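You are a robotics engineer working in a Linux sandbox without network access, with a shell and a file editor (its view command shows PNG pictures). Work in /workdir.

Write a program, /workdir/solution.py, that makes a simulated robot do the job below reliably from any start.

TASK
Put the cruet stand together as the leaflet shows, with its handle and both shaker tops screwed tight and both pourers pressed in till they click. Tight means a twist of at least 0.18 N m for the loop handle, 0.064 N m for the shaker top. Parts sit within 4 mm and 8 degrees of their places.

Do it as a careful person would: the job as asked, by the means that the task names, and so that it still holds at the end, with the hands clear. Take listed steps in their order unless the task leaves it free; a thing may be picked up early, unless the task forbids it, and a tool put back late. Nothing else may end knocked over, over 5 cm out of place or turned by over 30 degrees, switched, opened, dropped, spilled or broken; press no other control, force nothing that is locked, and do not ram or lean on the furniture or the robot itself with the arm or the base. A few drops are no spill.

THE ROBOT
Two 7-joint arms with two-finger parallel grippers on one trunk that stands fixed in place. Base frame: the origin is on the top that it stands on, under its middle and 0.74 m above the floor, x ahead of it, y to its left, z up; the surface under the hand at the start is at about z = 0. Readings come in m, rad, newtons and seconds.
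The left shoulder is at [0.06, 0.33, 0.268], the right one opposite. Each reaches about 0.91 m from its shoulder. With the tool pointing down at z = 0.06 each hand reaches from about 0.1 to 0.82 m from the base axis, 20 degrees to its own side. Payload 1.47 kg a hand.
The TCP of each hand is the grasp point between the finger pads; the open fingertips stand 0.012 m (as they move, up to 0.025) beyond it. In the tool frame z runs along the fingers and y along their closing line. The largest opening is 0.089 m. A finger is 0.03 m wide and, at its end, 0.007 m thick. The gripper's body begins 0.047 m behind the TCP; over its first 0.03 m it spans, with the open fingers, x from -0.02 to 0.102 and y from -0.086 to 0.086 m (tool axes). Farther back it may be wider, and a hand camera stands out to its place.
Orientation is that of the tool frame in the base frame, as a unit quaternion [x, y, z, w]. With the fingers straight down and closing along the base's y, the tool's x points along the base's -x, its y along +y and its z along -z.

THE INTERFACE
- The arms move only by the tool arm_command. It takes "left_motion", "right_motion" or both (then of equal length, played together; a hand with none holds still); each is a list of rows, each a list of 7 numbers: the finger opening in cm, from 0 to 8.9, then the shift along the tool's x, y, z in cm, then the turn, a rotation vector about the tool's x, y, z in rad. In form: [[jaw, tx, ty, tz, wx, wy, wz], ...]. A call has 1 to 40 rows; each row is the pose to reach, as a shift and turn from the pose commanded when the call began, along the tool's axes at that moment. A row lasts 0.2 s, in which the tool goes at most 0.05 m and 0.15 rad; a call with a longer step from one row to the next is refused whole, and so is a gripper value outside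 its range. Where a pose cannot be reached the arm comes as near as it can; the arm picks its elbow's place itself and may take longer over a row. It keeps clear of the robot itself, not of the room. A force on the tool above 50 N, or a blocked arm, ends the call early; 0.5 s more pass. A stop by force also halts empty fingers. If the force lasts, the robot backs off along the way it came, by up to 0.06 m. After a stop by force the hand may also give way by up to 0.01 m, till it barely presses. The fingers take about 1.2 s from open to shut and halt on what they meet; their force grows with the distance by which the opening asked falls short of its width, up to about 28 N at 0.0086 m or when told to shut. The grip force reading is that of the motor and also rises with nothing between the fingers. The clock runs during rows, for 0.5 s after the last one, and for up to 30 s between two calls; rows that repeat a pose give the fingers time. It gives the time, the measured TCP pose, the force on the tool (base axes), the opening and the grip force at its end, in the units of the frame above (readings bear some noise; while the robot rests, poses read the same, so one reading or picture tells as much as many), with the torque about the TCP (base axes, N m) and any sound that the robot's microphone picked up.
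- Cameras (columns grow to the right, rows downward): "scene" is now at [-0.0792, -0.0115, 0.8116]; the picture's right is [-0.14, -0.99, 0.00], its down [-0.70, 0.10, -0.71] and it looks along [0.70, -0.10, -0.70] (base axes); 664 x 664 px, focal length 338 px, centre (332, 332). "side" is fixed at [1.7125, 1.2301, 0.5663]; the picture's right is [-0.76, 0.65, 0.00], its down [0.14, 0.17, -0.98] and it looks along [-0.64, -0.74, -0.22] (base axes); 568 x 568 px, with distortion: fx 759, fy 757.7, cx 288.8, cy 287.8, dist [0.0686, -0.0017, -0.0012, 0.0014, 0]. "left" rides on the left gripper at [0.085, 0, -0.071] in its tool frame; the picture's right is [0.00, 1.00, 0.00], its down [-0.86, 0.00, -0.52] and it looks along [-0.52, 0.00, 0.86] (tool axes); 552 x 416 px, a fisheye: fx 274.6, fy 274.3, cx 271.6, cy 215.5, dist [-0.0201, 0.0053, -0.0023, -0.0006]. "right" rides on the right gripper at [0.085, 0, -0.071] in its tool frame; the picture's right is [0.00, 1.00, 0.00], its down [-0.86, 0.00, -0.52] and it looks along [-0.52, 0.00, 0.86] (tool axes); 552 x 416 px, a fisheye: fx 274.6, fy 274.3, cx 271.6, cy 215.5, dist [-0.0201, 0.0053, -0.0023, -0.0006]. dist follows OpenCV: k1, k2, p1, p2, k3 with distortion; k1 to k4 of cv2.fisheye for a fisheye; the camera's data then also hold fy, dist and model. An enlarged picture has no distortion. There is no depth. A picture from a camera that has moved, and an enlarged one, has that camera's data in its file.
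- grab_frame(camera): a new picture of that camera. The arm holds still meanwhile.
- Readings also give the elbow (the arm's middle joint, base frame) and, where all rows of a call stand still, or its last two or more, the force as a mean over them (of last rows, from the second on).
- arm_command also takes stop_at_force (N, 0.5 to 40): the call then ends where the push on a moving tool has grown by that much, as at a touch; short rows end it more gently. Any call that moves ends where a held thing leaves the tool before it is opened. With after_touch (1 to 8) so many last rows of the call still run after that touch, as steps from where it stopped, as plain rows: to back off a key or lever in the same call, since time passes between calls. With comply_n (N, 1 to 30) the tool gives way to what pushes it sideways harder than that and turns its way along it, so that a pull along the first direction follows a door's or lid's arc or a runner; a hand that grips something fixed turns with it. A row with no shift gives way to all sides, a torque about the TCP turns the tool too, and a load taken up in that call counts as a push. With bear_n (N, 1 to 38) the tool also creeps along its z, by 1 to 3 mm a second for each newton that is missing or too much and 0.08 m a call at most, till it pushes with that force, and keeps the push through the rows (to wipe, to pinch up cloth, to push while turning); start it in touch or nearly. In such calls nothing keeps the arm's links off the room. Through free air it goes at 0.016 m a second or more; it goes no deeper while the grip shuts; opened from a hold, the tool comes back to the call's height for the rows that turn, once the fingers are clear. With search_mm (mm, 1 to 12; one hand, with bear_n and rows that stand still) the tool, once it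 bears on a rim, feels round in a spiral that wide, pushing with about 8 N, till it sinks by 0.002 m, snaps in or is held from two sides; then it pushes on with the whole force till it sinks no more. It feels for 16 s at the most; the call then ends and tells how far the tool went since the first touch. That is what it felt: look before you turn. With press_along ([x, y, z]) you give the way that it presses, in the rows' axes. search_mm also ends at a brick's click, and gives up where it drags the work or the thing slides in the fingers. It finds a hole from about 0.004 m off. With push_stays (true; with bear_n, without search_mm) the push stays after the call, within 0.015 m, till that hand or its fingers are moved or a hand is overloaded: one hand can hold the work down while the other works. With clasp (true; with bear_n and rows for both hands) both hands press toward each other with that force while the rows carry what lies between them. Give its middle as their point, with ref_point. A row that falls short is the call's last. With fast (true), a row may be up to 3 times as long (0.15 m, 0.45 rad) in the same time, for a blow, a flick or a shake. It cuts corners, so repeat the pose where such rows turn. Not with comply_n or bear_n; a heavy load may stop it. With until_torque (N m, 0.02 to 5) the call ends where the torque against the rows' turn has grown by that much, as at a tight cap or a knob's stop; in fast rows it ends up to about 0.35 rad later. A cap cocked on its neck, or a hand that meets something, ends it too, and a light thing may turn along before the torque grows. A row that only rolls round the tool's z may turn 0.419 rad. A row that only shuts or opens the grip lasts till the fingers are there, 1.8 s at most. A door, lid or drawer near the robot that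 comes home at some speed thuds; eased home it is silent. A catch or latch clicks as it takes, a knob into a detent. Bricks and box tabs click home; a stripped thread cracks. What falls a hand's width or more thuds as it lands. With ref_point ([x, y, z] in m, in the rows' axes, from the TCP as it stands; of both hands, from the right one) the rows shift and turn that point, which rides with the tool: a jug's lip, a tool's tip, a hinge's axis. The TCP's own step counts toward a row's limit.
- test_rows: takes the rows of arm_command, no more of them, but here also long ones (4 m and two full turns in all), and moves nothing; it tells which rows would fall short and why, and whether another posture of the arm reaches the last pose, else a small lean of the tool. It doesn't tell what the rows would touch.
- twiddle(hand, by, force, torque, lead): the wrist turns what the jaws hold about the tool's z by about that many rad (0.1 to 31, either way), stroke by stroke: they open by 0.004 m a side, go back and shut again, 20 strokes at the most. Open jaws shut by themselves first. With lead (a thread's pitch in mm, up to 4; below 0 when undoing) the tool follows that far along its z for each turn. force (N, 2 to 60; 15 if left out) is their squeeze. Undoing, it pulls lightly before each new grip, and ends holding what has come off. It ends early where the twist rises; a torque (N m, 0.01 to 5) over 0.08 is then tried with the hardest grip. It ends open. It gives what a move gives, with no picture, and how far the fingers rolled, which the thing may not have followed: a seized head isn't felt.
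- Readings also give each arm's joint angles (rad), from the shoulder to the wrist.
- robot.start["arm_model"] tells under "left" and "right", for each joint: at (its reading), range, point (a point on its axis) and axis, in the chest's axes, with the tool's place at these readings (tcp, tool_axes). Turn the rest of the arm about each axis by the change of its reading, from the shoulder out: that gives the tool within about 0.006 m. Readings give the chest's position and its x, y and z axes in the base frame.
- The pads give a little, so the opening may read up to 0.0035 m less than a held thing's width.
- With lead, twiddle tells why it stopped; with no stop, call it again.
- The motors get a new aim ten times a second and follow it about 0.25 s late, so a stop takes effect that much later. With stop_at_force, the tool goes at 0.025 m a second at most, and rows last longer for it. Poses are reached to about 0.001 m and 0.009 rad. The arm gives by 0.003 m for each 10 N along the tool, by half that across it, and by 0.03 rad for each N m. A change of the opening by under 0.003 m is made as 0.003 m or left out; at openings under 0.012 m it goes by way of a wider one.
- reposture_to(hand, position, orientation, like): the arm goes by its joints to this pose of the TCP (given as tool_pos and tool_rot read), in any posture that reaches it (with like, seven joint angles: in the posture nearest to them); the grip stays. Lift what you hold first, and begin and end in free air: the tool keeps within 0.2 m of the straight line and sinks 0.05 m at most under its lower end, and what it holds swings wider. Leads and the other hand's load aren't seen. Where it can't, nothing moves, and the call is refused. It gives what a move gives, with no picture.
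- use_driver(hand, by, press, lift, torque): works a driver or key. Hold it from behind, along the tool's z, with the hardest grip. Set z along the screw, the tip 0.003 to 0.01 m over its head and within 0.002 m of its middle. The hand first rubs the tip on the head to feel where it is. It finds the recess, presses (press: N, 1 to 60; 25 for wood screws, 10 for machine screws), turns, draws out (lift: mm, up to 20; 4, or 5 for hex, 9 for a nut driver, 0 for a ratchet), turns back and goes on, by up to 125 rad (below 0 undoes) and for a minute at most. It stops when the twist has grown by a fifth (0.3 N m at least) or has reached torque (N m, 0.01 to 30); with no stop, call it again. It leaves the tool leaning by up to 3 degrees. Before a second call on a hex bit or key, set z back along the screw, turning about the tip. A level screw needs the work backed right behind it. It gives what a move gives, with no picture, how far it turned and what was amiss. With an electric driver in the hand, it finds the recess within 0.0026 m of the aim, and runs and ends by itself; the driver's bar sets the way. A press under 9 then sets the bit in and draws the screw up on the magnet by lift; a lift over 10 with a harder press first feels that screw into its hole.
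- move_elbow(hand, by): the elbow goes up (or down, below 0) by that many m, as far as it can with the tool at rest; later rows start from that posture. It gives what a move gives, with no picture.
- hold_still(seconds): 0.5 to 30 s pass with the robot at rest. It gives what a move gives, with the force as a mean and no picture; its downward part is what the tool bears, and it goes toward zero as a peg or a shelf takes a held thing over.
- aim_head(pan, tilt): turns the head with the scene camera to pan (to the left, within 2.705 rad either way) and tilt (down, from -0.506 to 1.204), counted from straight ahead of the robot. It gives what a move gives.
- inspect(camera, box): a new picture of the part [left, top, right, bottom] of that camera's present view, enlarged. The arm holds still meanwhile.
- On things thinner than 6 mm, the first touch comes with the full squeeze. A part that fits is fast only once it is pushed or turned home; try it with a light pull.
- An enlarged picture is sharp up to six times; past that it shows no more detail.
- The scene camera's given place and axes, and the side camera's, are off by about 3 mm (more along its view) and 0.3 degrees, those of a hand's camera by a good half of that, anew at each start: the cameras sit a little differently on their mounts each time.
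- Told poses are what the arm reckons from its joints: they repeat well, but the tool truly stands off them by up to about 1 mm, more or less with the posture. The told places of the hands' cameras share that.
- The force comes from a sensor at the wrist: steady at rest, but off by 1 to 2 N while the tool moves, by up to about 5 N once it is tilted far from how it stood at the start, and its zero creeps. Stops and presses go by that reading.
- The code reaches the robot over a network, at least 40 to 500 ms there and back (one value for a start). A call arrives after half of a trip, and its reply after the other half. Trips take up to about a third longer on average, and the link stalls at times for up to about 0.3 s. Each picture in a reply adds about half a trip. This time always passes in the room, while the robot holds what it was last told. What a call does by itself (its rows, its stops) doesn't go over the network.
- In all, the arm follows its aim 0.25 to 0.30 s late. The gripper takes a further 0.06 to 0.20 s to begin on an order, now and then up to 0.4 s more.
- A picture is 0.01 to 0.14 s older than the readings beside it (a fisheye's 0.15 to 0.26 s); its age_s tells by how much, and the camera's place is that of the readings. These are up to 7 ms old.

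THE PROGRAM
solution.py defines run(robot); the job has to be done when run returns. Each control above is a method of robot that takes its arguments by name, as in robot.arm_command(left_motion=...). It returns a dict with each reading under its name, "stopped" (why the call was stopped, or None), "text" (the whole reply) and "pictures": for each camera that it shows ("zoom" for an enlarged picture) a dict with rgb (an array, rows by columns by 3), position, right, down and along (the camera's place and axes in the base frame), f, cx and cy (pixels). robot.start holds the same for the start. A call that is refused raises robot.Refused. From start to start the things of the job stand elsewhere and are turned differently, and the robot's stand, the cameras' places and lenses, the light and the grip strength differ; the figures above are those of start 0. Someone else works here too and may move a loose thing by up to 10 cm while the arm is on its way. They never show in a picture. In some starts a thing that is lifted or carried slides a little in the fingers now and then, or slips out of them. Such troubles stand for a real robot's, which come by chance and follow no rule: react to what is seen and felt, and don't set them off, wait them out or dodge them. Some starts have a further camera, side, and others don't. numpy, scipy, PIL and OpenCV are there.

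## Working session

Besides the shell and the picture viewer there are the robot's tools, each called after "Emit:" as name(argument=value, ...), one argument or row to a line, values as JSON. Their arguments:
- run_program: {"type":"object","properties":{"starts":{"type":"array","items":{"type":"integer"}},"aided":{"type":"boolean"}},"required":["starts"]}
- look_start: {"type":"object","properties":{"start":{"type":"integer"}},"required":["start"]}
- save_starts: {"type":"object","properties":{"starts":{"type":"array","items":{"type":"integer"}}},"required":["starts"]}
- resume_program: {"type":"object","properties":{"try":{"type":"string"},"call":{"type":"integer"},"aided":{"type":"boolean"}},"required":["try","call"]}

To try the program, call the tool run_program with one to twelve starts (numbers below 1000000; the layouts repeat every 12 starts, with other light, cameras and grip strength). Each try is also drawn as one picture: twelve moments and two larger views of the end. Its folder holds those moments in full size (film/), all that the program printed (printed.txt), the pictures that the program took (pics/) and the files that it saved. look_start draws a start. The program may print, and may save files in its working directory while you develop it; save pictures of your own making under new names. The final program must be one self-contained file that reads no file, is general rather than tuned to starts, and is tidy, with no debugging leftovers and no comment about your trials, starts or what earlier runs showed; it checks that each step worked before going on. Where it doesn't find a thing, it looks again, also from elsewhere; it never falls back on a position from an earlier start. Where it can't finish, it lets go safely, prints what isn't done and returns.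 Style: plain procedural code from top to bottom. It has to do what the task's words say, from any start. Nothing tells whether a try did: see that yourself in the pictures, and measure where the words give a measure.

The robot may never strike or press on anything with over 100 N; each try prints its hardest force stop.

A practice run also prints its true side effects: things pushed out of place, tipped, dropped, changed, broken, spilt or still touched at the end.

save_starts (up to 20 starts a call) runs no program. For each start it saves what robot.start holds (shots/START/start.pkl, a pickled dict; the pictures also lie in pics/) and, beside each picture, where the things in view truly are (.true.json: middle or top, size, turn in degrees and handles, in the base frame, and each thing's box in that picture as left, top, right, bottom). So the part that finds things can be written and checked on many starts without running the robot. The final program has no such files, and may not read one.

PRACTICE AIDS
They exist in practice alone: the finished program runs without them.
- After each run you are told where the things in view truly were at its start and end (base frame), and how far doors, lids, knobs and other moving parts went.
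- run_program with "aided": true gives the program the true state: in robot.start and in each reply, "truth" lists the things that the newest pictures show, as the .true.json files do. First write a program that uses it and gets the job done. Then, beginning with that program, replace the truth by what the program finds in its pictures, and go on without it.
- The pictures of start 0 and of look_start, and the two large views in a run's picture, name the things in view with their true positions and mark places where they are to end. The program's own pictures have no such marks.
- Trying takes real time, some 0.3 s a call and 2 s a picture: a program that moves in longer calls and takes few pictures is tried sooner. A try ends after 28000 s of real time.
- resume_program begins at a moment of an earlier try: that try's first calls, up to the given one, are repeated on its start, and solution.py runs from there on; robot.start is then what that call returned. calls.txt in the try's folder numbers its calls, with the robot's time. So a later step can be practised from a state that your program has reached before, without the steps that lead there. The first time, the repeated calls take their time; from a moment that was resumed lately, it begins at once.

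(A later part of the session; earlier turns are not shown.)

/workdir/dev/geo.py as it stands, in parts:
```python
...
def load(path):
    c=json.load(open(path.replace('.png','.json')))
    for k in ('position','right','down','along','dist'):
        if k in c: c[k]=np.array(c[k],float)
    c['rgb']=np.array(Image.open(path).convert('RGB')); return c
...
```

```bash
cd /workdir; kill 5851 5852; cat dev/vis.py; cat dev/sub.py; cat dev/log.sh; ls runs/026_start7 | head -20; ls start0/pics; head -c 3000 runs/026_start7/printed.txt
```

```text
import pickle,types,numpy as np,json,glob,cv2,time,sys
from PIL import Image
np.set_printoptions(precision=2,suppress=True,linewidth=220)
import os
for f in os.environ.get('PARTS','1_head 2_arm 3_move 4_see').split(): exec(compile(open(f'/workdir/dev/p/{f}.py').read(),f,'exec'))
def loadpic(path):
    c=json.load(open(path.replace('.png','.json'))); c['rgb']=np.array(Image.open(path).convert('RGB')); return c
def loadk(path):
    k=pickle.load(open(path,'rb')); k['pic']['rgb']=cv2.imdecode(k['pic']['rgb'],1); return k
def draw(view,items,size=400,crop=None,gain=1.3,margin=1.25):
    pts=[outline(view,m,np.array([p],float)) for m,p in items]
    U=np.concatenate([o[0][0][o[3][0]>0] for o in pts]); V=np.concatenate([o[1][0][o[3][0]>0] for o in pts])
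    if crop is None and len(U): crop=((U.min()+U.max())/2,(V.min()+V.max())/2,max(np.ptp(U),np.ptp(V))*margin/2+3)
    if crop is None: crop=(view['cx'],view['cy'],view['cx'])
    k=size/2/crop[2]; M=np.array([[k,0,size/2-k*crop[0]],[0,k,size/2-k*crop[1]]])
    im=np.clip(cv2.warpAffine(view['rgb'].astype(np.float32),M,(size,size),flags=cv2.INTER_CUBIC)*gain,0,255).astype(np.uint8)
    for u,v in zip(U,V): cv2.circle(im,(int(16*(k*u+M[0,2])),int(16*(k*v+M[1,2]))),16,(255,0,255),-1,cv2.LINE_AA,4)
    return im
def sheet(ims,cols,path='/tmp/m.png'):
    ims=list(ims); ims+=[ims[0]*0]*(-len(ims)%cols)
    Image.fromarray(np.vstack([np.hstack(ims[i:i+cols]) for i in range(0,len(ims),cols)])).save(path)
def label(im,t): cv2.putText(im,t,(3,13),0,0.45,(0,255,255),1,cv2.LINE_AA); return im
NAMES={'cruet stand dish':'dish','ring carrier':'carrier','oil cruet':'oil','vinegar cruet':'vinegar','salt shaker':'salt','pepper shaker':'pepper','toothpick holder':'holder','loop handle':'handle','pourer':'pourer','shaker top':'top'}
def true_poses(truth):
    out=[]
    for t in truth:
        n=NAMES.get(t['name'])
        if not n: continue
        c=np.array(t['centre'])*1000; L=t['size'][2]*1000
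        p=np.array([*(c-turn(t['yaw'],t['tilt'])@[0,0,L/2]),t['yaw'],t['tilt']])
        if t['tilt']<10: p=np.array([c[0],c[1],t['foot_top_z'][0]*1000,t['yaw'],0])
        if n=='handle' and t['tilt']<10: p[3]+=90
        if n=='carrier': p[:3]+=turn(t['yaw'],0)@[0,8.55,0]
        if not any(n==m and np.linalg.norm(c-d)<12 for m,_,d in out): out.append((n,p,c))
    return out
def sub(path,a,b):
    path=path if '/' in path else f'/workdir/dev/p/{path}.py'
    s=open(path).read(); assert s.count(a)==1,(path,a,s.count(a)); open(path,'w').write(s.replace(a,b))
sed -e 's/stopped in row [0-9]* ([a-z]* hand): the force on the tool changed.*/TOUCH/' -e 's/; the commanded pose.*//' "$@"
calls.txt
film
film.png
k001.pkl
k002.pkl
k003.pkl
k004.pkl
k005.pkl
k006.pkl
k007.pkl
k008.pkl
k009.pkl
k010.pkl
k011.pkl
k012.pkl
k013.pkl
k014.pkl
k015.pkl
k016.pkl
k017.pkl
000_left.json
000_left.png
000_right.json
000_right.png
000_scene.json
000_scene.png
000_side.json
000_side.png
6 travel<park l [420.4, 360.3, 339.7, 179.9, 15.1] F[-0.1, 0.4, 0.1] T-0.02 w88.8 g0
13 travel<park r [419.5, -359.6, 339.6, -179.9, 15.2] F[0.0, 0.2, 0.7] T-0.01 w88.8 g0
   take dish [516.0, 134.0, 75.0, 173.0, 0.0] 40.0 40
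18 travel<take l [515.7, 134.2, 134.8, 173.1, -0.0] F[-0.1, 0.2, 0.2] T0.0 w40.0 g0
   LOOK dish [516.0, 134.0, 0.0, 83.0, 0.0]
19 take<place_dish l [515.6, 134.5, 110.0, 173.1, -0.0] F[0.1, 0.0, 0.2] T0.01 w40.0 g0
22 take<place_dish l [515.9, 133.9, 74.9, 173.1, -0.0] F[0.3, 0.1, 0.5] T0.01 w40.0 g0
24 set_jaws<take l [515.9, 133.8, 74.9, 173.1, -0.0] F[0.5, -0.3, 0.4] T-0.01 w8.1 g28
25 place_dish<run l [515.1, 134.1, 84.9, 173.1, -0.0] F[-0.3, 0.1, -4.7] T0.0 w8.1 g27
27 place_dish<run l [499.5, 49.9, 85.3, -170.2, -0.1] F[0.0, 0.0, -4.2] T0.01 w8.1 g28
29 seat<place_dish l [500.2, 49.9, 81.5, -170.2, -0.1] F[0.0, 0.1, -4.1] T0.0 w8.1 g28
30 seat<place_dish l [500.1, 49.7, 75.2, -169.8, -0.1] F[-0.1, 0.3, -2.7] T-0.01 w8.1 g28 stopped in row 4 (left hand): the force on the tool changed by as much as was asked; the commanded pose now lies on the row's line, as far along as the tool got
32 set_jaws<release l [500.0, 49.7, 75.1, -169.8, -0.1] F[0.1, 0.1, -0.1] T0.01 w39.5 g0
34 release<place_dish l [499.8, 50.4, 134.9, -169.8, -0.1] F[0.2, 0.2, 0.4] T0.0 w39.5 g0
   LOOK dish [499.0, 49.0, 0.0, 100.0, 0.0]
40 travel<calibrate l [498.8, 48.9, 150.3, 37.4, -0.0] F[0.0, 0.4, 0.3] T0.0 w39.5 g0
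   LOOK dish [499.0, 49.0, 0.0, 100.0, 0.0]
44 travel<calibrate l [498.9, 48.8, 150.1, 147.5, 0.0] F[-0.1, 0.3, 0.0] T0.02 w39.5 g0
   LOOK dish [499.0, 49.0, 0.0, 100.0, 0.0]
48 travel<calibrate l [499.5, 49.4, 150.2, -102.7, 0.0] F[-0.4, 0.0, 0.1] T0.01 w39.5 g0
   LOOK dish [499.0, 49.0, 0.0, 100.0, 0.0]
52 travel<park l [420.6, 360.1, 339.8, 179.9, 15.1] F[0.1, 0.2, -0.4] T0.0 w39.5 g0
56 travel<calibrate r [498.7, 49.4, 149.8, 111.0, -0.1] F[-0.3, 0.5, -0.5] T0.0 w88.8 g0
   LOOK dish [499.0, 49.0, 0.0, 100.0, 0.0]
60 travel<calibrate r [498.6, 48.9, 149.9, -139.1, 0.3] F[0.4, 0.2, -0.3] T0.0 w88.8 g0
   LOOK dish [499.0, 49.0, 0.0, 100.0, 0.0]
65 travel<calibrate r [498.8, 49.5, 150.1, -29.0, -0.1] F[0.0, -0.2, -0.3] T0.01 w88.8 g0
   LOOK dish [499.0, 49.0, 0.0, 100.0, 0.0]
70 travel<park r [418.7, -359.6, 340.5, 179.8, 15.1] F[-0.2, -0.2, 0.0] T0.02 w88.8 g0
   take carrier [411.0, -179.0, 72.0, -182.0, 0.0] 40.0 40
77 travel<take r [411.2, -177.9, 131.9, 178.1, 0.1] F[0.7, 0.0, -0.1] T0.0 w40.3 g0
   LOOK carrier [411.5, -178.7, 4.0, 88.0, 0.0]
79 take<fit_carrier r [411.7, -178.8, 107.4, 178.1, -0.0] F[-0.1, 0.2, 0.0] T0.0 w40.3 g0
82 take<fit_carrier r [411.6, -178.6, 72.7, 178.1, 0.1] F[0.1, 0.0, -0.2] T0.01 w40.3 g0
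83 set_jaws<take r [411.6, -178.5, 72.8, 178.1, 0.1] F[0.8, -0.2, -0.3] T0.0 w17.9 g28
85 travel<fit_carrier r [411.6, -178.7, 153.0, 178.1, -0.0] F[0.6, 0.0, -1.7] T0.0 w17.9 g28
89 travel<fit_carrier r [499.8, 48.8, 184.6, -80.2, -0.2] F[0.5, -0.4, -1.5] T0.01 w17.9 g28
   INHAND carrier [-0.7, 0.2, -0.8] tilt 
```

View /workdir/start0/pics/000_scene.png

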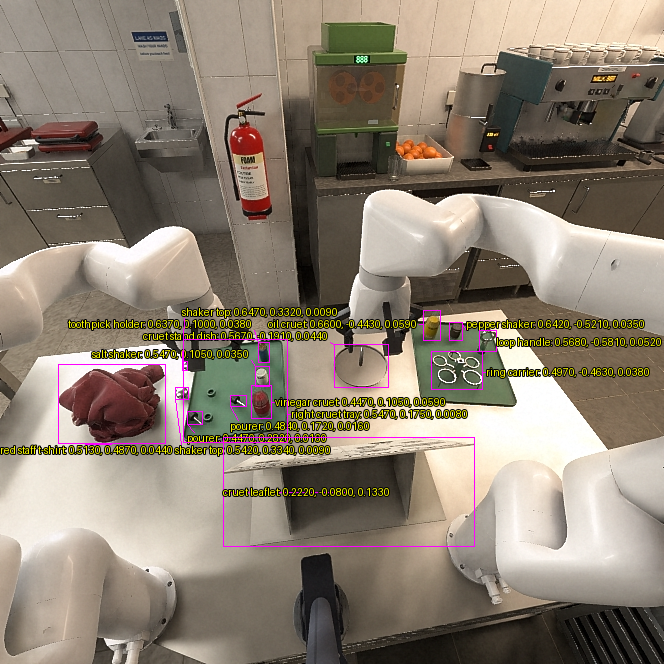

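```bash
cd /workdir; bash dev/log.sh runs/026_start7/printed.txt | sed -n '38,400p' | grep -v "set_jaws<fit\|^[0-9]* travel<park" | cut -c1-150 | awk 'NR<=135'
```

```text
   INHAND carrier [-0.7, 0.2, -0.8] tilt 0.0
   LOOK dish [499.0, 49.0, 0.0, 100.0, 0.0]
90 seat<fit_carrier r [498.6, 49.0, 162.6, -80.2, -0.1] F[-0.3, -0.2, -1.8] T0.01 w17.9 g28
98 seat<fit_carrier r [499.1, 49.6, 74.7, -80.2, -0.2] F[0.3, -0.7, -0.6] T-0.02 w17.9 g28 TOUCH
   seat -0.09903421109903832
99 set_jaws<release r [499.1, 49.6, 74.7, -80.2, -0.2] F[0.2, -0.4, -0.5] T0.0 w39.5 g0
101 release<fit_carrier r [499.4, 49.4, 135.0, -80.2, -0.2] F[0.2, -0.1, -0.7] T0.0 w39.5 g0
   LOOK dish [499.0, 49.0, 0.0, 100.0, 0.0]
   LOOK carrier [499.5, 49.6, 6.0, -170.0, 0.0]
   take handle [511.0, -283.0, 80.0, -92.0, 0.0] 40.0 40
105 travel<take r [510.0, -283.7, 139.3, -91.9, 0.2] F[0.1, -0.2, -0.4] T0.0 w39.5 g0
   LOOK handle [511.0, -283.0, 4.0, 88.0, 0.0]
106 take<fit_handle r [511.2, -283.3, 114.3, -91.9, 0.1] F[-0.4, -0.5, -0.5] T0.0 w39.5 g0
109 take<fit_handle r [511.0, -283.2, 79.3, -91.9, 0.1] F[0.1, -0.2, -0.3] T0.01 w39.5 g0
111 set_jaws<take r [510.9, -283.2, 79.3, -91.9, 0.1] F[-0.1, 0.0, -0.1] T0.0 w8.1 g28
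112 travel<fit_handle r [510.7, -283.2, 99.4, -91.9, 0.1] F[0.3, -0.2, -1.5] T0.01 w8.1 g28
116 travel<fit_handle r [499.4, 49.5, 190.4, -150.1, 0.0] F[-0.1, 0.6, -1.8] T0.0 w8.1 g28
   INHAND handle [0.4, -0.5, -0.1] tilt 0.0 0
   LOOK dish [499.0, 49.0, 0.0, 100.0, 0.0]
   LOOK carrier [499.5, 49.6, 6.0, -170.0, 0.0]
118 seat<fit_handle r [499.2, 48.7, 168.9, -150.1, 0.0] F[0.3, -0.4, -1.7] T0.01 w8.1 g28
120 seat<fit_handle r [498.7, 49.5, 153.0, -150.0, 0.0] F[-0.2, 0.0, 0.0] T0.0 w8.1 g28 TOUCH
   seat -0.29912239210150915
121 fit_handle<run r [498.7, 49.5, 153.0, -150.0, 0.0] F[-0.4, -0.7, 2.2] T0.01 w8.1 g29
124 fit_handle<run r [498.8, 50.3, 152.8, 130.4, 0.2] F[0.3, 2.8, 2.1] T0.04 w8.1 g27
125 fit_handle<run r [498.8, 50.2, 152.8, 130.4, 0.0] F[1.1, 3.8, -0.8] T0.03 w8.1 g28
130 fit_handle<run r [499.2, 49.2, 153.1, -49.2, -0.1] F[0.1, 0.2, -0.8] T0.0 w68.3 g0
133 fit_handle<run r [499.3, 49.1, 153.6, -49.3, -0.1] F[2.2, 0.3, 3.0] T0.01 w8.1 g28
140 fit_handle<run r [498.8, 50.1, 153.2, 131.0, -0.1] F[0.8, 0.7, 3.1] T0.03 w8.1 g28
141 fit_handle<run r [498.8, 50.1, 153.2, 131.0, -0.1] F[1.8, 2.1, 0.5] T0.03 w8.1 g28
146 fit_handle<run r [498.6, 48.9, 152.6, -49.2, 0.2] F[0.0, -0.4, -0.3] T0.0 w68.3 g0
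149 fit_handle<run r [499.3, 49.5, 152.2, -49.2, 0.1] F[2.8, 0.7, 1.3] T0.02 w8.1 g28
155 fit_handle<run r [498.6, 50.0, 151.7, 130.7, 0.1] F[1.2, 2.2, 1.9] T0.03 w8.1 g28
156 fit_handle<run r [498.6, 50.0, 151.7, 130.7, 0.1] F[1.7, 2.8, 0.4] T0.02 w8.1 g28
161 fit_handle<run r [498.3, 49.3, 152.1, -49.3, 0.1] F[0.0, 0.1, -0.4] T0.0 w67.5 g0
164 fit_handle<run r [498.9, 50.0, 152.1, -49.4, 0.1] F[-0.9, -1.5, 3.3] T0.01 w8.1 g27
171 fit_handle<run r [499.0, 49.6, 151.5, 131.0, 0.1] F[-1.4, -0.5, 3.7] T0.03 w8.1 g28
172 fit_handle<run r [499.0, 49.6, 151.5, 131.0, 0.1] F[-0.1, 0.6, 0.7] T0.03 w8.1 g28
177 fit_handle<run r [498.5, 49.3, 151.5, -49.2, -0.1] F[0.2, 0.3, -0.2] T0.01 w68.3 g0
180 fit_handle<run r [498.9, 49.6, 151.4, -49.2, -0.1] F[0.3, -0.2, 2.5] T0.02 w8.1 g28
186 fit_handle<run r [499.1, 49.9, 150.7, 131.1, -0.0] F[-0.6, -0.8, 3.7] T0.03 w8.1 g28
187 fit_handle<run r [499.1, 49.9, 150.7, 131.0, -0.0] F[0.6, 0.1, -0.2] T-0.02 w8.1 g28
192 fit_handle<run r [498.3, 49.7, 151.5, -49.3, 0.1] F[-0.2, 0.3, -0.6] T0.0 w68.3 g0
195 fit_handle<run r [498.7, 50.0, 151.4, -49.4, 0.2] F[-0.3, 1.0, 2.9] T0.02 w8.1 g28
201 fit_handle<run r [499.2, 49.5, 150.7, 130.6, 0.1] F[-0.5, 0.3, 3.8] T0.04 w8.1 g28
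202 fit_handle<run r [499.2, 49.5, 150.7, 130.6, 0.1] F[0.2, 1.0, 0.4] T0.0 w8.1 g29
207 fit_handle<run r [498.7, 49.3, 150.8, -49.1, -0.1] F[0.1, 0.1, 0.0] T0.0 w68.3 g0
211 fit_handle<run r [499.1, 49.6, 150.7, -49.1, -0.1] F[-0.7, -1.4, 3.3] T0.0 w8.1 g29
216 fit_handle<run r [498.9, 49.9, 150.2, 130.9, -0.1] F[0.1, 1.7, 2.5] T0.01 w8.1 g28
217 fit_handle<run r [498.9, 49.9, 150.2, 130.8, -0.1] F[1.7, 2.9, -0.1] T-0.02 w8.1 g28
222 fit_handle<run r [498.6, 49.1, 150.1, -49.0, -0.2] F[-0.1, 0.1, -0.1] T-0.01 w67.2 g0
225 fit_handle<run r [499.0, 49.4, 150.2, -49.0, -0.2] F[-0.9, -0.6, 3.1] T0.02 w8.1 g28
231 fit_handle<run r [498.7, 49.9, 149.6, 130.7, -0.0] F[0.5, 1.9, 2.2] T0.03 w8.1 g29
232 fit_handle<run r [498.7, 49.9, 149.6, 130.7, -0.0] F[1.7, 3.2, -0.7] T0.01 w8.1 g28
237 fit_handle<run r [499.2, 49.5, 149.8, -49.3, 0.0] F[0.5, 0.7, -0.5] T0.0 w68.0 g0
240 fit_handle<run r [499.4, 49.1, 149.8, -49.3, 0.0] F[1.7, 0.5, 2.3] T-0.02 w8.1 g28
245 fit_handle<run r [498.4, 49.2, 149.6, -152.5, -0.0] F[1.1, 1.0, -0.7] T-0.13 w8.1 g28 stopped in row 15 (right hand): the torque grew by the amoun
246 push<fit_handle r [498.4, 49.2, 149.6, -152.3, -0.0] F[-1.3, -1.0, 2.8] T-0.09 w8.1 g28
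247 fit_handle<run r [498.4, 49.2, 149.5, -154.5, -0.0] F[-0.4, -0.6, 2.8] T0.19 w8.1 g28
248 fit_handle<run r [498.4, 49.3, 149.5, -157.6, -0.1] F[-1.9, -1.5, 4.5] T0.33 w8.1 g28
249 fit_handle<run r [498.3, 49.4, 149.5, -160.4, -0.0] F[-1.6, -1.4, 4.2] T0.39 w8.1 g28
250 fit_handle<run r [498.3, 49.5, 149.5, -163.3, -0.0] F[-0.5, -1.1, 2.6] T0.41 w8.1 g28
251 fit_handle<run r [498.2, 50.0, 149.7, -166.6, 0.1] F[-0.6, -0.3, 3.7] T0.35 w8.1 g28
   TWIST 8 0.35
254 set_jaws<release r [498.4, 49.3, 147.5, -167.3, 0.1] F[0.3, 0.2, -0.1] T0.0 w39.5 g0
256 release<fit_handle r [497.9, 49.3, 207.7, -167.3, 0.1] F[0.1, -0.3, -0.6] T0.0 w39.5 g0
   LOOK dish [499.0, 50.0, 0.0, 97.0, 0.0]
   LOOK carrier [499.0, 49.5, 6.0, -173.0, 0.0]
   LOOK handle [499.0, 50.0, 74.0, 14.0, 0.0]
   present [(4, 0)]
   take holder [587.0, 350.0, 68.0, 220.0, 30.0] 30.6 40
267 travel<take l [587.3, 349.7, 127.9, -139.7, 30.0] F[1.0, 0.4, 0.3] T0.03 w39.5 g0
   LOOK holder [587.0, 350.0, 4.0, 90.0, 0.0]
268 take<fill_ring l [587.2, 349.6, 103.5, -139.7, 30.0] F[0.5, 0.3, 0.5] T0.01 w39.5 g0
271 take<fill_ring l [586.7, 350.2, 67.6, -139.7, 30.0] F[0.6, 0.5, 0.1] T0.0 w39.5 g0
273 set_jaws<take l [586.6, 350.1, 67.6, -139.7, 30.0] F[0.5, 0.5, 0.4] T0.0 w28.0 g28
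275 travel<fill_ring l [586.1, 349.7, 187.5, -139.7, 30.0] F[0.7, 0.6, 0.2] T0.0 w28.0 g28
280 travel<fill_ring l [493.1, 101.6, 187.7, 50.0, 29.9] F[-0.9, -0.2, 0.1] T0.07 w28.0 g28
282 travel<fill_ring l [492.7, 102.1, 124.9, 50.0, 29.8] F[-0.7, -0.1, 0.4] T0.06 w28.0 g28
   INHAND holder [0.6, -0.1, -0.3] tilt 0.0 0
   LOOK dish [499.0, 50.0, 0.0, 97.0, 0.0]
   LOOK carrier [499.0, 49.5, 6.0, -173.0, 0.0]
284 seat<fill_ring l [492.9, 101.8, 107.6, 50.0, 29.8] F[-0.6, -0.3, 0.2] T0.03 w28.0 g28
287 seat<fill_ring l [492.5, 101.4, 69.8, 50.0, 30.2] F[-0.8, -0.2, 0.9] T0.06 w28.0 g28 TOUCH
   seat 0.1996494542566012
289 set_jaws<release l [492.5, 101.4, 69.7, 50.0, 30.2] F[-0.8, -0.1, 0.7] T0.06 w39.5 g0
290 release<fill_ring l [492.3, 101.5, 130.0, 50.0, 30.2] F[-0.6, 0.1, 1.0] T0.05 w39.5 g0
   LOOK holder [492.0, 101.0, 6.0, -80.0, 0.0]
   present [(4, 0)]
   take pepper [573.0, -210.0, 68.0, -200.0, -20.0] 13.8 44
301 travel<take r [573.6, -209.9, 126.5, 159.9, -20.1] F[0.6, 0.4, -1.6] T0.04 w43.7 g0
   LOOK pepper [573.0, -210.0, 4.0, 88.0, 0.0]
303 take<fill_ring r [573.4, -210.2, 102.4, 159.9, -20.0] F[0.2, 0.9, -1.6] T0.05 w43.7 g0
305 take<fill_ring r [573.4, -210.6, 67.1, 159.9, -20.0] F[0.6, 0.4, -1.8] T0.04 w43.7 g0
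307 set_jaws<take r [573.5, -210.6, 67.4, 159.9, -20.0] F[0.4, 0.5, -1.2] T0.03 w31.6 g28
310 travel<fill_ring r [573.7, -210.8, 248.3, 159.9, -20.0] F[0.4, 0.1, -2.7] T0.01 w31.6 g28
314 travel<fill_ring r [511.6, -69.2, 247.8, -100.1, -20.1] F[-0.1, 1.7, -0.7] T0.03 w31.6 g28
317 travel<fill_ring r [449.2, 71.7, 247.4, 0.1, -20.1] F[-0.2, 0.4, -0.8] T-0.02 w31.6 g28
319 travel<fill_ring r [448.6, 71.3, 123.3, -0.0, -20.1] F[-0.1, 0.3, -0.8] T-0.02 w31.6 g28
   INHAND pepper [-0.3, 0.0, 0.1] tilt 0.0 0
   LOOK dish [499.0, 50.0, 0.0, 97.0, 0.0]
   LOOK carrier [499.0, 49.5, 6.0, -173.0, 0.0]
321 seat<fill_ring r [448.8, 70.8, 107.2, -0.0, -20.1] F[-0.5, 1.0, -0.5] T-0.06 w31.6 g28
325 seat<fill_ring r [448.9, 71.3, 69.5, -0.0, -20.1] F[-0.1, 0.2, 0.2] T-0.02 w31.6 g28 TOUCH
   seat 0.09873065911612855
326 set_jaws<release r [448.9, 71.3, 69.5, -0.0, -20.1] F[0.0, 0.8, 0.3] T-0.04 w43.7 g0
328 release<fill_ring r [448.9, 71.5, 129.6, -0.0, -20.1] F[0.1, 0.3, -0.1] T-0.01 w43.7 g0
   LOOK pepper [449.0, 71.0, 6.0, -72.0, 0.0]
   present [(4, 0)]
   take salt [497.0, 355.0, 68.0, 180.0, -20.0] 37.3 44
340 travel<take l [496.9, 354.9, 127.3, -179.9, -20.0] F[-0.2, 0.0, 1.0] T0.02 w43.7 g0
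   LOOK salt [497.0, 355.0, 4.0, 90.0, 0.0]
342 take<fill_ring l [496.7, 355.1, 102.2, -179.9, -19.9] F[-0.3, 0.1, 0.7] T0.0 w43.7 g0
345 take<fill_ring l [496.8, 354.9, 67.6, -179.9, -19.9] F[-0.4, 0.3, 1.0] T0.03 w43.7 g0
346 set_jaws<take l [496.7, 355.0, 67.8, -180.0, -19.8] F[-0.1, 0.1, 1.1] T0.03 w31.9 g28
348 travel<fill_ring l [496.9, 355.0, 108.0, -180.0, -20.1] F[-0.3, 0.4, 0.0] T0.03 w31.9 g28
351 travel<fill_ring l [541.1, 82.2, 125.2, -160.2, -20.1] F[0.0, -0.1, -0.3] T0.0 w31.9 g28
   INHAND salt [-0.2, -0.4, -0.4] tilt 0.0 0
   LOOK dish [499.0, 50.0, 0.0, 97.0, 0.0]
   LOOK carrier [499.0, 49.5, 6.0, -173.0, 0.0]
353 seat<fill_ring l [540.9, 81.9, 107.9, -160.2, -20.1] F[-0.4, 0.5, 0.1] T0.04 w31.9 g27
357 seat<fill_ring l [542.2, 82.8, 69.8, -160.2, -20.1] F[-0.8, 0.2, 1.0] T0.03 w31.9 g28 TOUCH
   seat -0.00014910285965186176
359 set_jaws<release l [542.2, 82.8, 69.8, -160.2, -20.1] F[-0.5, 0.2, 0.6] T0.04 w44.0 g0
360 release<fill_ring l [541.5, 82.6, 129.9, -160.2, -20.1] F[-0.1, 0.0, 0.6] T0.01 w44.0 g0
   LOOK salt [542.0, 83.0, 6.0, 110.0, 0.0]
   present [(9, 0)]
   stroke 290.0 140.0 -30.0 220.0 5.328305417119341
   take top 1 [535.0, 417.0, 34.0, 190.0, -30.0] 19.0 44
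364 travel<take l [535.2, 417.0, 93.9, -170.0, -30.0] F[-0.6, 0.1, 0.9] T0.03 w44.0 g0
   LOOK top 1 [535.0, 417.0, 4.0, -179.0, 0.0]
366 take<fit_top l [535.0, 417.0, 69.0, -170.0, -30.0] F[-0.4, 0.1, 1.0] T0.02 w44.0 g0
369 take<fit_top l [535.7, 417.3, 33.8, -170.0, -30.0] F[-0.1, 0.3, 1.0] T0.03 w44.0 g0
370 set_jaws<take l [535.7, 417.3, 33.9, -170.0, -30.0] F[-0.1, 0.5, 1.2] T0.04 w31.6 g28
372 travel<fit_top l [535.2, 416.9, 54.0, -170.0, -30.0] F[-0.1, 0.2, 0.9] T0.01 w31.6 g28
```

```bash
cd /workdir; bash dev/log.sh runs/026_start7/printed.txt | sed -n '38,700p' | grep -v "set_jaws<fit\|^[0-9]* travel<park" | cut -c1-140 | awk 'NR>135' | awk 'NR<=14 || (NR>=26 && NR<=42)'; echo ...; bash dev/log.sh runs/026_start7/printed.txt | tail -42 | cut -c1-150
```

```text
376 travel<fit_top l [542.9, 83.3, 120.8, -140.1, -29.9] F[-0.7, 0.3, 0.8] T0.06 w31.6 g28
   INHAND top 1 [-0.4, 0.2, 0.1] tilt 0.0 0
   LOOK salt [542.0, 83.0, 6.0, 110.0, 0.0]
377 fit_top<run l [542.8, 83.5, 116.2, -140.1, -29.9] F[-0.5, 0.2, 0.4] T0.04 w31.6 g28
378 seat<fit_top l [541.9, 83.3, 104.3, -140.1, -29.9] F[-0.4, 0.3, 0.7] T0.06 w31.6 g28
380 seat<fit_top l [542.7, 83.2, 92.2, -140.1, -30.1] F[-1.1, 0.1, 1.4] T0.03 w31.6 g28 TOUCH
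   seat 0.29946473798968043
382 fit_top<run l [543.7, 82.8, 92.0, -140.2, -30.1] F[-5.4, 2.3, 15.6] T0.02 w31.6 g28
385 fit_top<run l [543.6, 81.9, 91.4, 156.5, -29.7] F[-0.7, 0.6, 2.0] T0.04 w31.6 g28 stopped in row 9 (left hand): the torque grew by the a
391 fit_top<run l [541.5, 83.8, 93.2, -70.1, -30.3] F[-0.7, -0.1, -0.6] T0.07 w39.5 g0
394 fit_top<run l [543.7, 82.3, 92.7, -70.2, -30.1] F[-3.9, 1.1, 11.4] T0.07 w31.6 g28
398 fit_top<run l [543.5, 83.1, 91.3, 158.2, -29.7] F[-0.5, 1.6, 2.8] T0.04 w31.6 g28 stopped in row 19 (left hand): the torque grew by the 
405 fit_top<run l [541.7, 82.4, 91.7, -69.7, -30.2] F[-0.4, 0.4, -0.3] T0.02 w39.5 g0
408 fit_top<run l [543.4, 82.6, 91.7, -69.9, -30.3] F[-3.1, 2.0, 11.2] T0.02 w31.6 g28
461 fit_top<run l [542.3, 83.5, 88.3, -70.3, -30.2] F[-0.5, 0.1, -0.4] T0.05 w39.5 g0
   TOP 709.6503939298732 stopped in row 16 (left hand): the torque grew by the amount asked
464 push<fit_top l [544.0, 82.9, 87.7, -70.4, -30.3] F[-4.0, 2.0, 13.0] T0.03 w31.9 g29
465 push<fit_top l [544.1, 82.9, 87.6, -70.0, -30.3] F[-2.5, 0.7, 12.3] T0.02 w31.9 g28
466 push<fit_top l [543.9, 82.8, 87.6, -70.0, -30.3] F[-1.7, 0.9, 13.5] T0.05 w31.9 g28
471 fit_top<run l [543.9, 82.5, 86.7, -139.7, -29.9] F[-0.1, -0.1, 12.9] T0.05 w31.6 g28
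472 fit_top<run l [544.3, 82.3, 86.9, -139.8, -30.0] F[-1.0, 0.2, 3.5] T0.03 w31.6 g28
475 fit_top<run l [542.2, 82.8, 88.1, -140.3, -30.0] F[-0.6, 0.0, 0.6] T0.03 w40.0 g0
476 set_jaws<release l [542.2, 82.9, 88.0, -140.3, -30.0] F[-0.6, -0.2, 0.8] T0.02 w44.0 g0
478 release<fit_top l [542.3, 82.6, 148.3, -140.3, -29.8] F[-0.8, 0.1, 0.4] T0.06 w44.0 g0
   LOOK top 1 [544.0, 82.0, 56.0, 150.0, 0.0]
   LOOK salt [544.0, 82.0, 6.0, 48.0, 0.0]
   present [(5, 0), (7, -20), (7, 20), (9, -40)]
   take handle [499.0, 50.0, 150.0, 194.0, 0.0] 40.0 40
480 travel<take l [542.2, 83.2, 188.2, -140.3, -29.8] F[-0.5, -0.1, 0.5] T0.04 w40.0 g0
482 travel<take l [498.6, 49.3, 209.8, -166.3, -0.2] F[-0.1, -0.1, -0.1] T0.0 w40.0 g0
   LOOK handle [500.0, 50.0, 74.0, 13.0, 0.0]
...
832 travel<fit_pourer l [516.4, -12.3, 231.9, 90.2, -45.2] F[0.9, 0.7, 1.3] T0.09 w23.5 g28
833 travel<fit_pourer l [516.0, -13.4, 232.6, 89.6, -45.1] F[0.7, 0.9, 1.0] T0.08 w23.5 g28
834 travel<fit_pourer l [517.2, -14.8, 169.1, 90.0, -44.8] F[0.8, 1.2, 1.4] T0.08 w23.5 g28
836 travel<fit_pourer l [515.9, -13.5, 168.9, 90.0, -44.9] F[1.1, 1.0, 1.4] T0.11 w23.5 g27
   INHAND pourer 2 [0.4, 0.0, -0.3] tilt 0.001 0
   LOOK oil [516.0, 4.0, 6.0, 157.0, 0.0]
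838 seat<fit_pourer l [515.8, -13.5, 154.6, 90.0, -45.2] F[0.8, 0.7, 1.4] T0.09 w23.5 g28
840 seat<fit_pourer l [516.2, -13.4, 137.6, 90.0, -45.2] F[0.5, 1.0, 2.5] T0.05 w23.5 g28 TOUCH
   seat 1.010173524858459
   INHAND pourer 2 [0.1, -0.1, -0.1] tilt 0.001 0
   LOOK pourer 2 [454.0, 44.0, 104.0, -126.0, 0.0]
   LOOK oil [516.0, 4.0, 6.0, 157.0, 0.0]
842 set_jaws<release l [516.3, -13.3, 137.5, 90.0, -45.2] F[0.5, 1.0, 1.6] T0.05 w33.6 g0
844 release<fit_pourer l [516.4, -12.9, 197.5, 89.9, -45.1] F[1.3, 1.2, 1.4] T0.13 w33.6 g0
   LOOK pourer 2 [516.0, 4.0, 105.0, -80.0, 0.0]
   LOOK oil [516.0, 4.0, 6.0, 157.0, 0.0]
   press [516.   4. 155. 110.   0.] 13.672069054324016
847 travel<fit_pourer l [515.7, 4.1, 209.7, 110.0, -0.3] F[-0.4, 0.1, 0.3] T0.0 w11.5 g0
   LOOK pourer 2 [516.0, 4.0, 105.0, -80.0, 0.0]
   LOOK oil [516.0, 4.0, 6.0, 157.0, 0.0]
849 fit_pourer<run l [516.3, 4.8, 174.7, 110.0, 0.1] F[-0.2, 0.2, 0.4] T0.01 w11.5 g0
852 fit_pourer<run l [516.7, 3.9, 155.3, 110.0, 0.1] F[-0.3, -0.3, 1.1] T0.01 w11.5 g0 TOUCH
853 push<fit_pourer l [517.2, 3.2, 155.1, 110.0, 0.2] F[-2.0, 0.6, 9.1] T0.01 w11.5 g0
854 push<fit_pourer l [517.2, 3.1, 155.1, 110.0, 0.2] F[-2.1, 0.6, 9.0] T0.01 w11.5 g0
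855 push<fit_pourer l [516.9, 3.0, 155.0, 110.0, 0.3] F[-1.5, 1.0, 10.4] T0.01 w11.5 g0
857 push<fit_pourer l [517.4, 2.8, 154.8, 110.0, 0.6] F[-3.4, 1.5, 18.0] T0.01 w12.0 g0
858 push<fit_pourer l [517.0, 2.8, 154.8, 110.0, 0.6] F[-1.9, 1.5, 16.2] T0.02 w12.0 g0
859 push<fit_pourer l [516.7, 3.2, 154.7, 110.0, 0.8] F[-1.4, 0.7, 17.2] T0.02 w12.0 g1
860 push<fit_pourer l [517.2, 3.1, 154.3, 110.0, 0.8] F[-2.8, 1.4, 23.3] T0.02 w12.3 g1
862 push<fit_pourer l [516.6, 3.2, 153.5, 110.0, 0.8] F[-3.6, 2.1, 24.6] T0.04 w12.3 g2 heard: snap
863 push<fit_pourer l [516.3, 3.4, 153.4, 110.0, 0.9] F[-1.9, 0.6, 23.4] T0.02 w12.3 g1
864 push<fit_pourer l [516.3, 3.1, 153.3, 110.0, 1.1] F[-4.1, 2.4, 31.3] T0.03 w12.9 g2
865 push<fit_pourer l [516.2, 3.2, 153.3, 110.0, 1.2] F[-3.2, 1.1, 30.4] T0.03 w12.9 g2
867 push<fit_pourer l [516.2, 3.4, 153.2, 110.1, 1.3] F[-2.1, 1.4, 32.2] T0.02 w13.2 g3
868 push<fit_pourer l [516.3, 3.4, 153.1, 110.1, 1.5] F[-4.2, 1.9, 38.1] T0.03 w13.7 g3
869 push<fit_pourer l [516.1, 3.3, 153.1, 110.1, 1.6] F[-2.8, 1.7, 37.6] T0.03 w13.7 g4
871 push<fit_pourer l [516.0, 3.6, 153.1, 110.1, 1.9] F[-1.2, 1.4, 37.9] T0.0 w12.9 g0
872 fit_pourer<run l [514.9, 3.7, 163.3, 110.1, 2.0] F[0.1, 0.6, 0.3] T0.02 w8.4 g0 stopped in row 3 (left hand): the held thing left the tool
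874 fit_pourer<run l [516.5, 4.0, 210.1, 110.1, 0.1] F[-0.1, 0.4, -0.3] T0.01 w11.5 g0
   LOOK pourer 2 [517.0, 3.0, 104.0, -79.0, 0.0]
   LOOK oil [517.0, 3.0, 6.0, 158.0, 0.0]
877 travel<park l [419.7, 359.9, 340.2, 179.9, 15.1] F[0.1, 0.2, -0.2] T0.0 w11.5 g0
```

```bash
cd /workdir; cat /tmp/c.py; cat dev/cal.py; python3 - <<'E'
import pickle
c=pickle.load(open('/workdir/dev/cal.pkl','rb')); print(c)
E
grep -h "search\|spiral" -r runs/0[0-2]*/printed.txt | head -5
```

```text
import os
os.environ['PARTS']='1_head 2_arm 3_move 4_see 5_find'
exec(open('dev/acc.py').read().split('def data')[0])
from collections import defaultdict
rng=np.random.default_rng(0); R=defaultdict(list)
for r in rows:
    if r[3]=='survey': continue
    v,k=view_of(r); T=true_poses(k['truth']); name=r[3][0]
    if r[4] and r[4]==name: continue
    c=[t for t in T if t[0]==name.split()[0]]
    if not c: continue
    p=min(c,key=lambda t:np.linalg.norm(t[1][:3]-k['things'][name][:3]))[1].copy()
    fitted.clear(); tag=name.split()[0]
    if len(r[3])>1 and r[3][1]=='carrier':
        fitted.append('carrier'); cc=[t for t in T if t[0]=='carrier'][0][1]; p[3]=cc[3]; tag='stand'
    if name.startswith('pourer') and p[4]>45:
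        cen=min(c,key=lambda t:np.linalg.norm(t[1][:3]-k['things'][name][:3]))[2]; y=k['things'][name][3]
        p=np.array([*(cen-turn(y,p[4])@[0,0,27]),y,p[4]]); tag+=' lying'
    elif name!='dish' and p[2]>5: tag+=' fitted'
    q0=p+[*rng.uniform(-4,4,2),0,rng.uniform(-4,4),0]
    if 'lying' in tag: m=middle(name,q0); q0[4]=90; q0[:3]+=m-middle(name,q0)
    things[name]=q0
    tcp,tool=k['tool']; cover=[hand_skin(hand_boxes(k['width']+4)[:2],6)@tool.T+tcp]
    for n,pp,cc in T:
        if np.linalg.norm(pp[:3]-p[:3])<1 and n==name.split()[0] or n in('dish','carrier') and name=='dish' and not(r[4]=='carrier'==n) or n=='dish'==name or n=='pourer' and pp[4]>45 or np.linalg.norm(cc-p[:3])>200: continue
        cover.append(placed(skin(n),pp))
    cover=np.vstack(cover)
    q,s=locate(v,name,cover)
    things[name]=p+[*(22*heading(rng.uniform(0,360)))[:2],0,0,0]; q2,s2=locate(v,name,cover); s2*=np.linalg.norm(q2[:3]-q[:3])>3
    e=np.linalg.norm((middle(name,q)-middle(name,p))[:2])
    if e>3: print(r,tag,p,q,s)
    R[tag+(' held '+r[4].split()[0] if r[4] else '')].append((s,s2,e,0 if is_round(name,p[4]) else abs(wrap(q[3]-p[3])),abs(q[4]-p[4])))
for t,a in sorted(R.items()):
    a=np.array(a); print(f'{t:26s} n{len(a):3d} rate {a[:,0].min():.2f} {np.median(a[:,0]):.2f}  false {a[:,1].max():.2f}  err {np.median(a[:,2]):.1f} {a[:,2].max():.1f} yaw {np.median(a[:,3]):.1f} {a[:,3].max():.1f} tilt {a[:,4].max():.1f}')
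exec(open('/workdir/dev/vis.py').read())
rows=pickle.load(open('/tmp/idx.pkl','rb'))
def dishmodel(a): return np.vstack([rim(a[0],12,90),rim(a[1],12,90),rim(a[2],6,180)])
D=[]
for s in range(12):
    R=[r for r in rows if r[0]==s and r[3]==('dish',) and not r[4]][-6:]
    for r in R:
        k=loadk(r[1]); v=prepare(k['pic']); del k['pic']
        p=[t for t in true_poses(k['truth']) if t[0]=='dish'][0][1]
        D.append([s,r[2],v,k,p,p.copy()])
a=np.array([82.6,79.6,77.7])
for it in range(2):
    for d in D: d[5],sc=climb(lambda P,sl:match(d[2],dishmodel(a),P,sl),d[5],np.eye(5)[:3],2 if it==0 else 0.5)
    for i in (1,2):
        xs=a[i]+np.arange(-1,1.01,0.1); S=[]
        for x in xs:
            m=rim(x,12,90) if i==1 else rim(x,6,180)
            S.append(np.mean([match(d[2],m,d[5][None],0.3)[0] for d in D]))
        a[i]=xs[np.argmax(S)]; print(i,a[i],np.round(S,2))
CAL={}
for s in range(12):
    for h in HANDS:
        E=[d for d in D if d[0]==s and d[1]==h]
        A=np.vstack([np.hstack([np.eye(3)[:,:2],-d[3]['tool'][1]]) for d in E]); b=np.concatenate([d[5][:3] for d in E])
        x=np.linalg.lstsq(A,b,rcond=None)[0]; CAL[s,h]=x[2:]
        print(s,h,'e',x[2:],'centre-truth',x[:2]-E[0][4][:2],'res',np.abs(A@x-b).max().round(2))
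print(np.mean(list(CAL.values()),0),np.std(list(CAL.values()),0))
pickle.dump(CAL,open('dev/cal.pkl','wb'))
{(0, 'left'): array([ 1.89272156, -1.04343208, -3.01459902]), (0, 'right'): array([-1.42566944,  1.11231457,  1.51813452]), (1, 'left'): array([-1.7872115 , -0.0783049 ,  2.33358757]), (1, 'right'): array([-0.54645302, -1.05399316,  1.14194018]), (2, 'left'): array([ 1.86638204, -0.32165439,  1.46105283]), (2, 'right'): array([-0.96948375,  0.0758995 ,  1.35592025]), (3, 'left'): array([1.58412134, 0.48923473, 1.77119347]), (3, 'right'): array([-1.57366976, -0.9390356 ,  1.64782613]), (4, 'left'): array([-0.43808628,  0.61314787,  1.58361445]), (4, 'right'): array([-0.23892987,  0.87303401,  1.00082547]), (5, 'left'): array([ 1.6529091 ,  0.4089045 , -1.87344144]), (5, 'right'): array([-0.02689667,  1.69295521, -2.83220388]), (6, 'left'): array([-1.59912662,  0.97919198,  1.7519772 ]), (6, 'right'): array([-1.56868915,  0.24768597, -0.79207948]), (7, 'left'): array([-0.5182163 , -0.80983487,  1.41706235]), (7, 'right'): array([-2.88772906, -0.1196354 , -0.06451849]), (8, 'left'): array([ 1.55194211, -1.29306205, -1.00036552]), (8, 'right'): array([-0.34628311,  0.23630087, -0.41621833]), (9, 'left'): array([-0.70026167,  0.40039702, -0.10358408]), (9, 'right'): array([ 0.70510017, -0.67219318, -1.95842425]), (10, 'left'): array([-0.80152417, -1.10897569, -0.08558574]), (10, 'right'): array([-1.28966368,  1.57829038,  1.81365688]), (11, 'left'): array([ 0.89308638,  0.50047596, -1.54165105]), (11, 'right'): array([-1.14705697,  1.43397036,  0.41235758])}
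```

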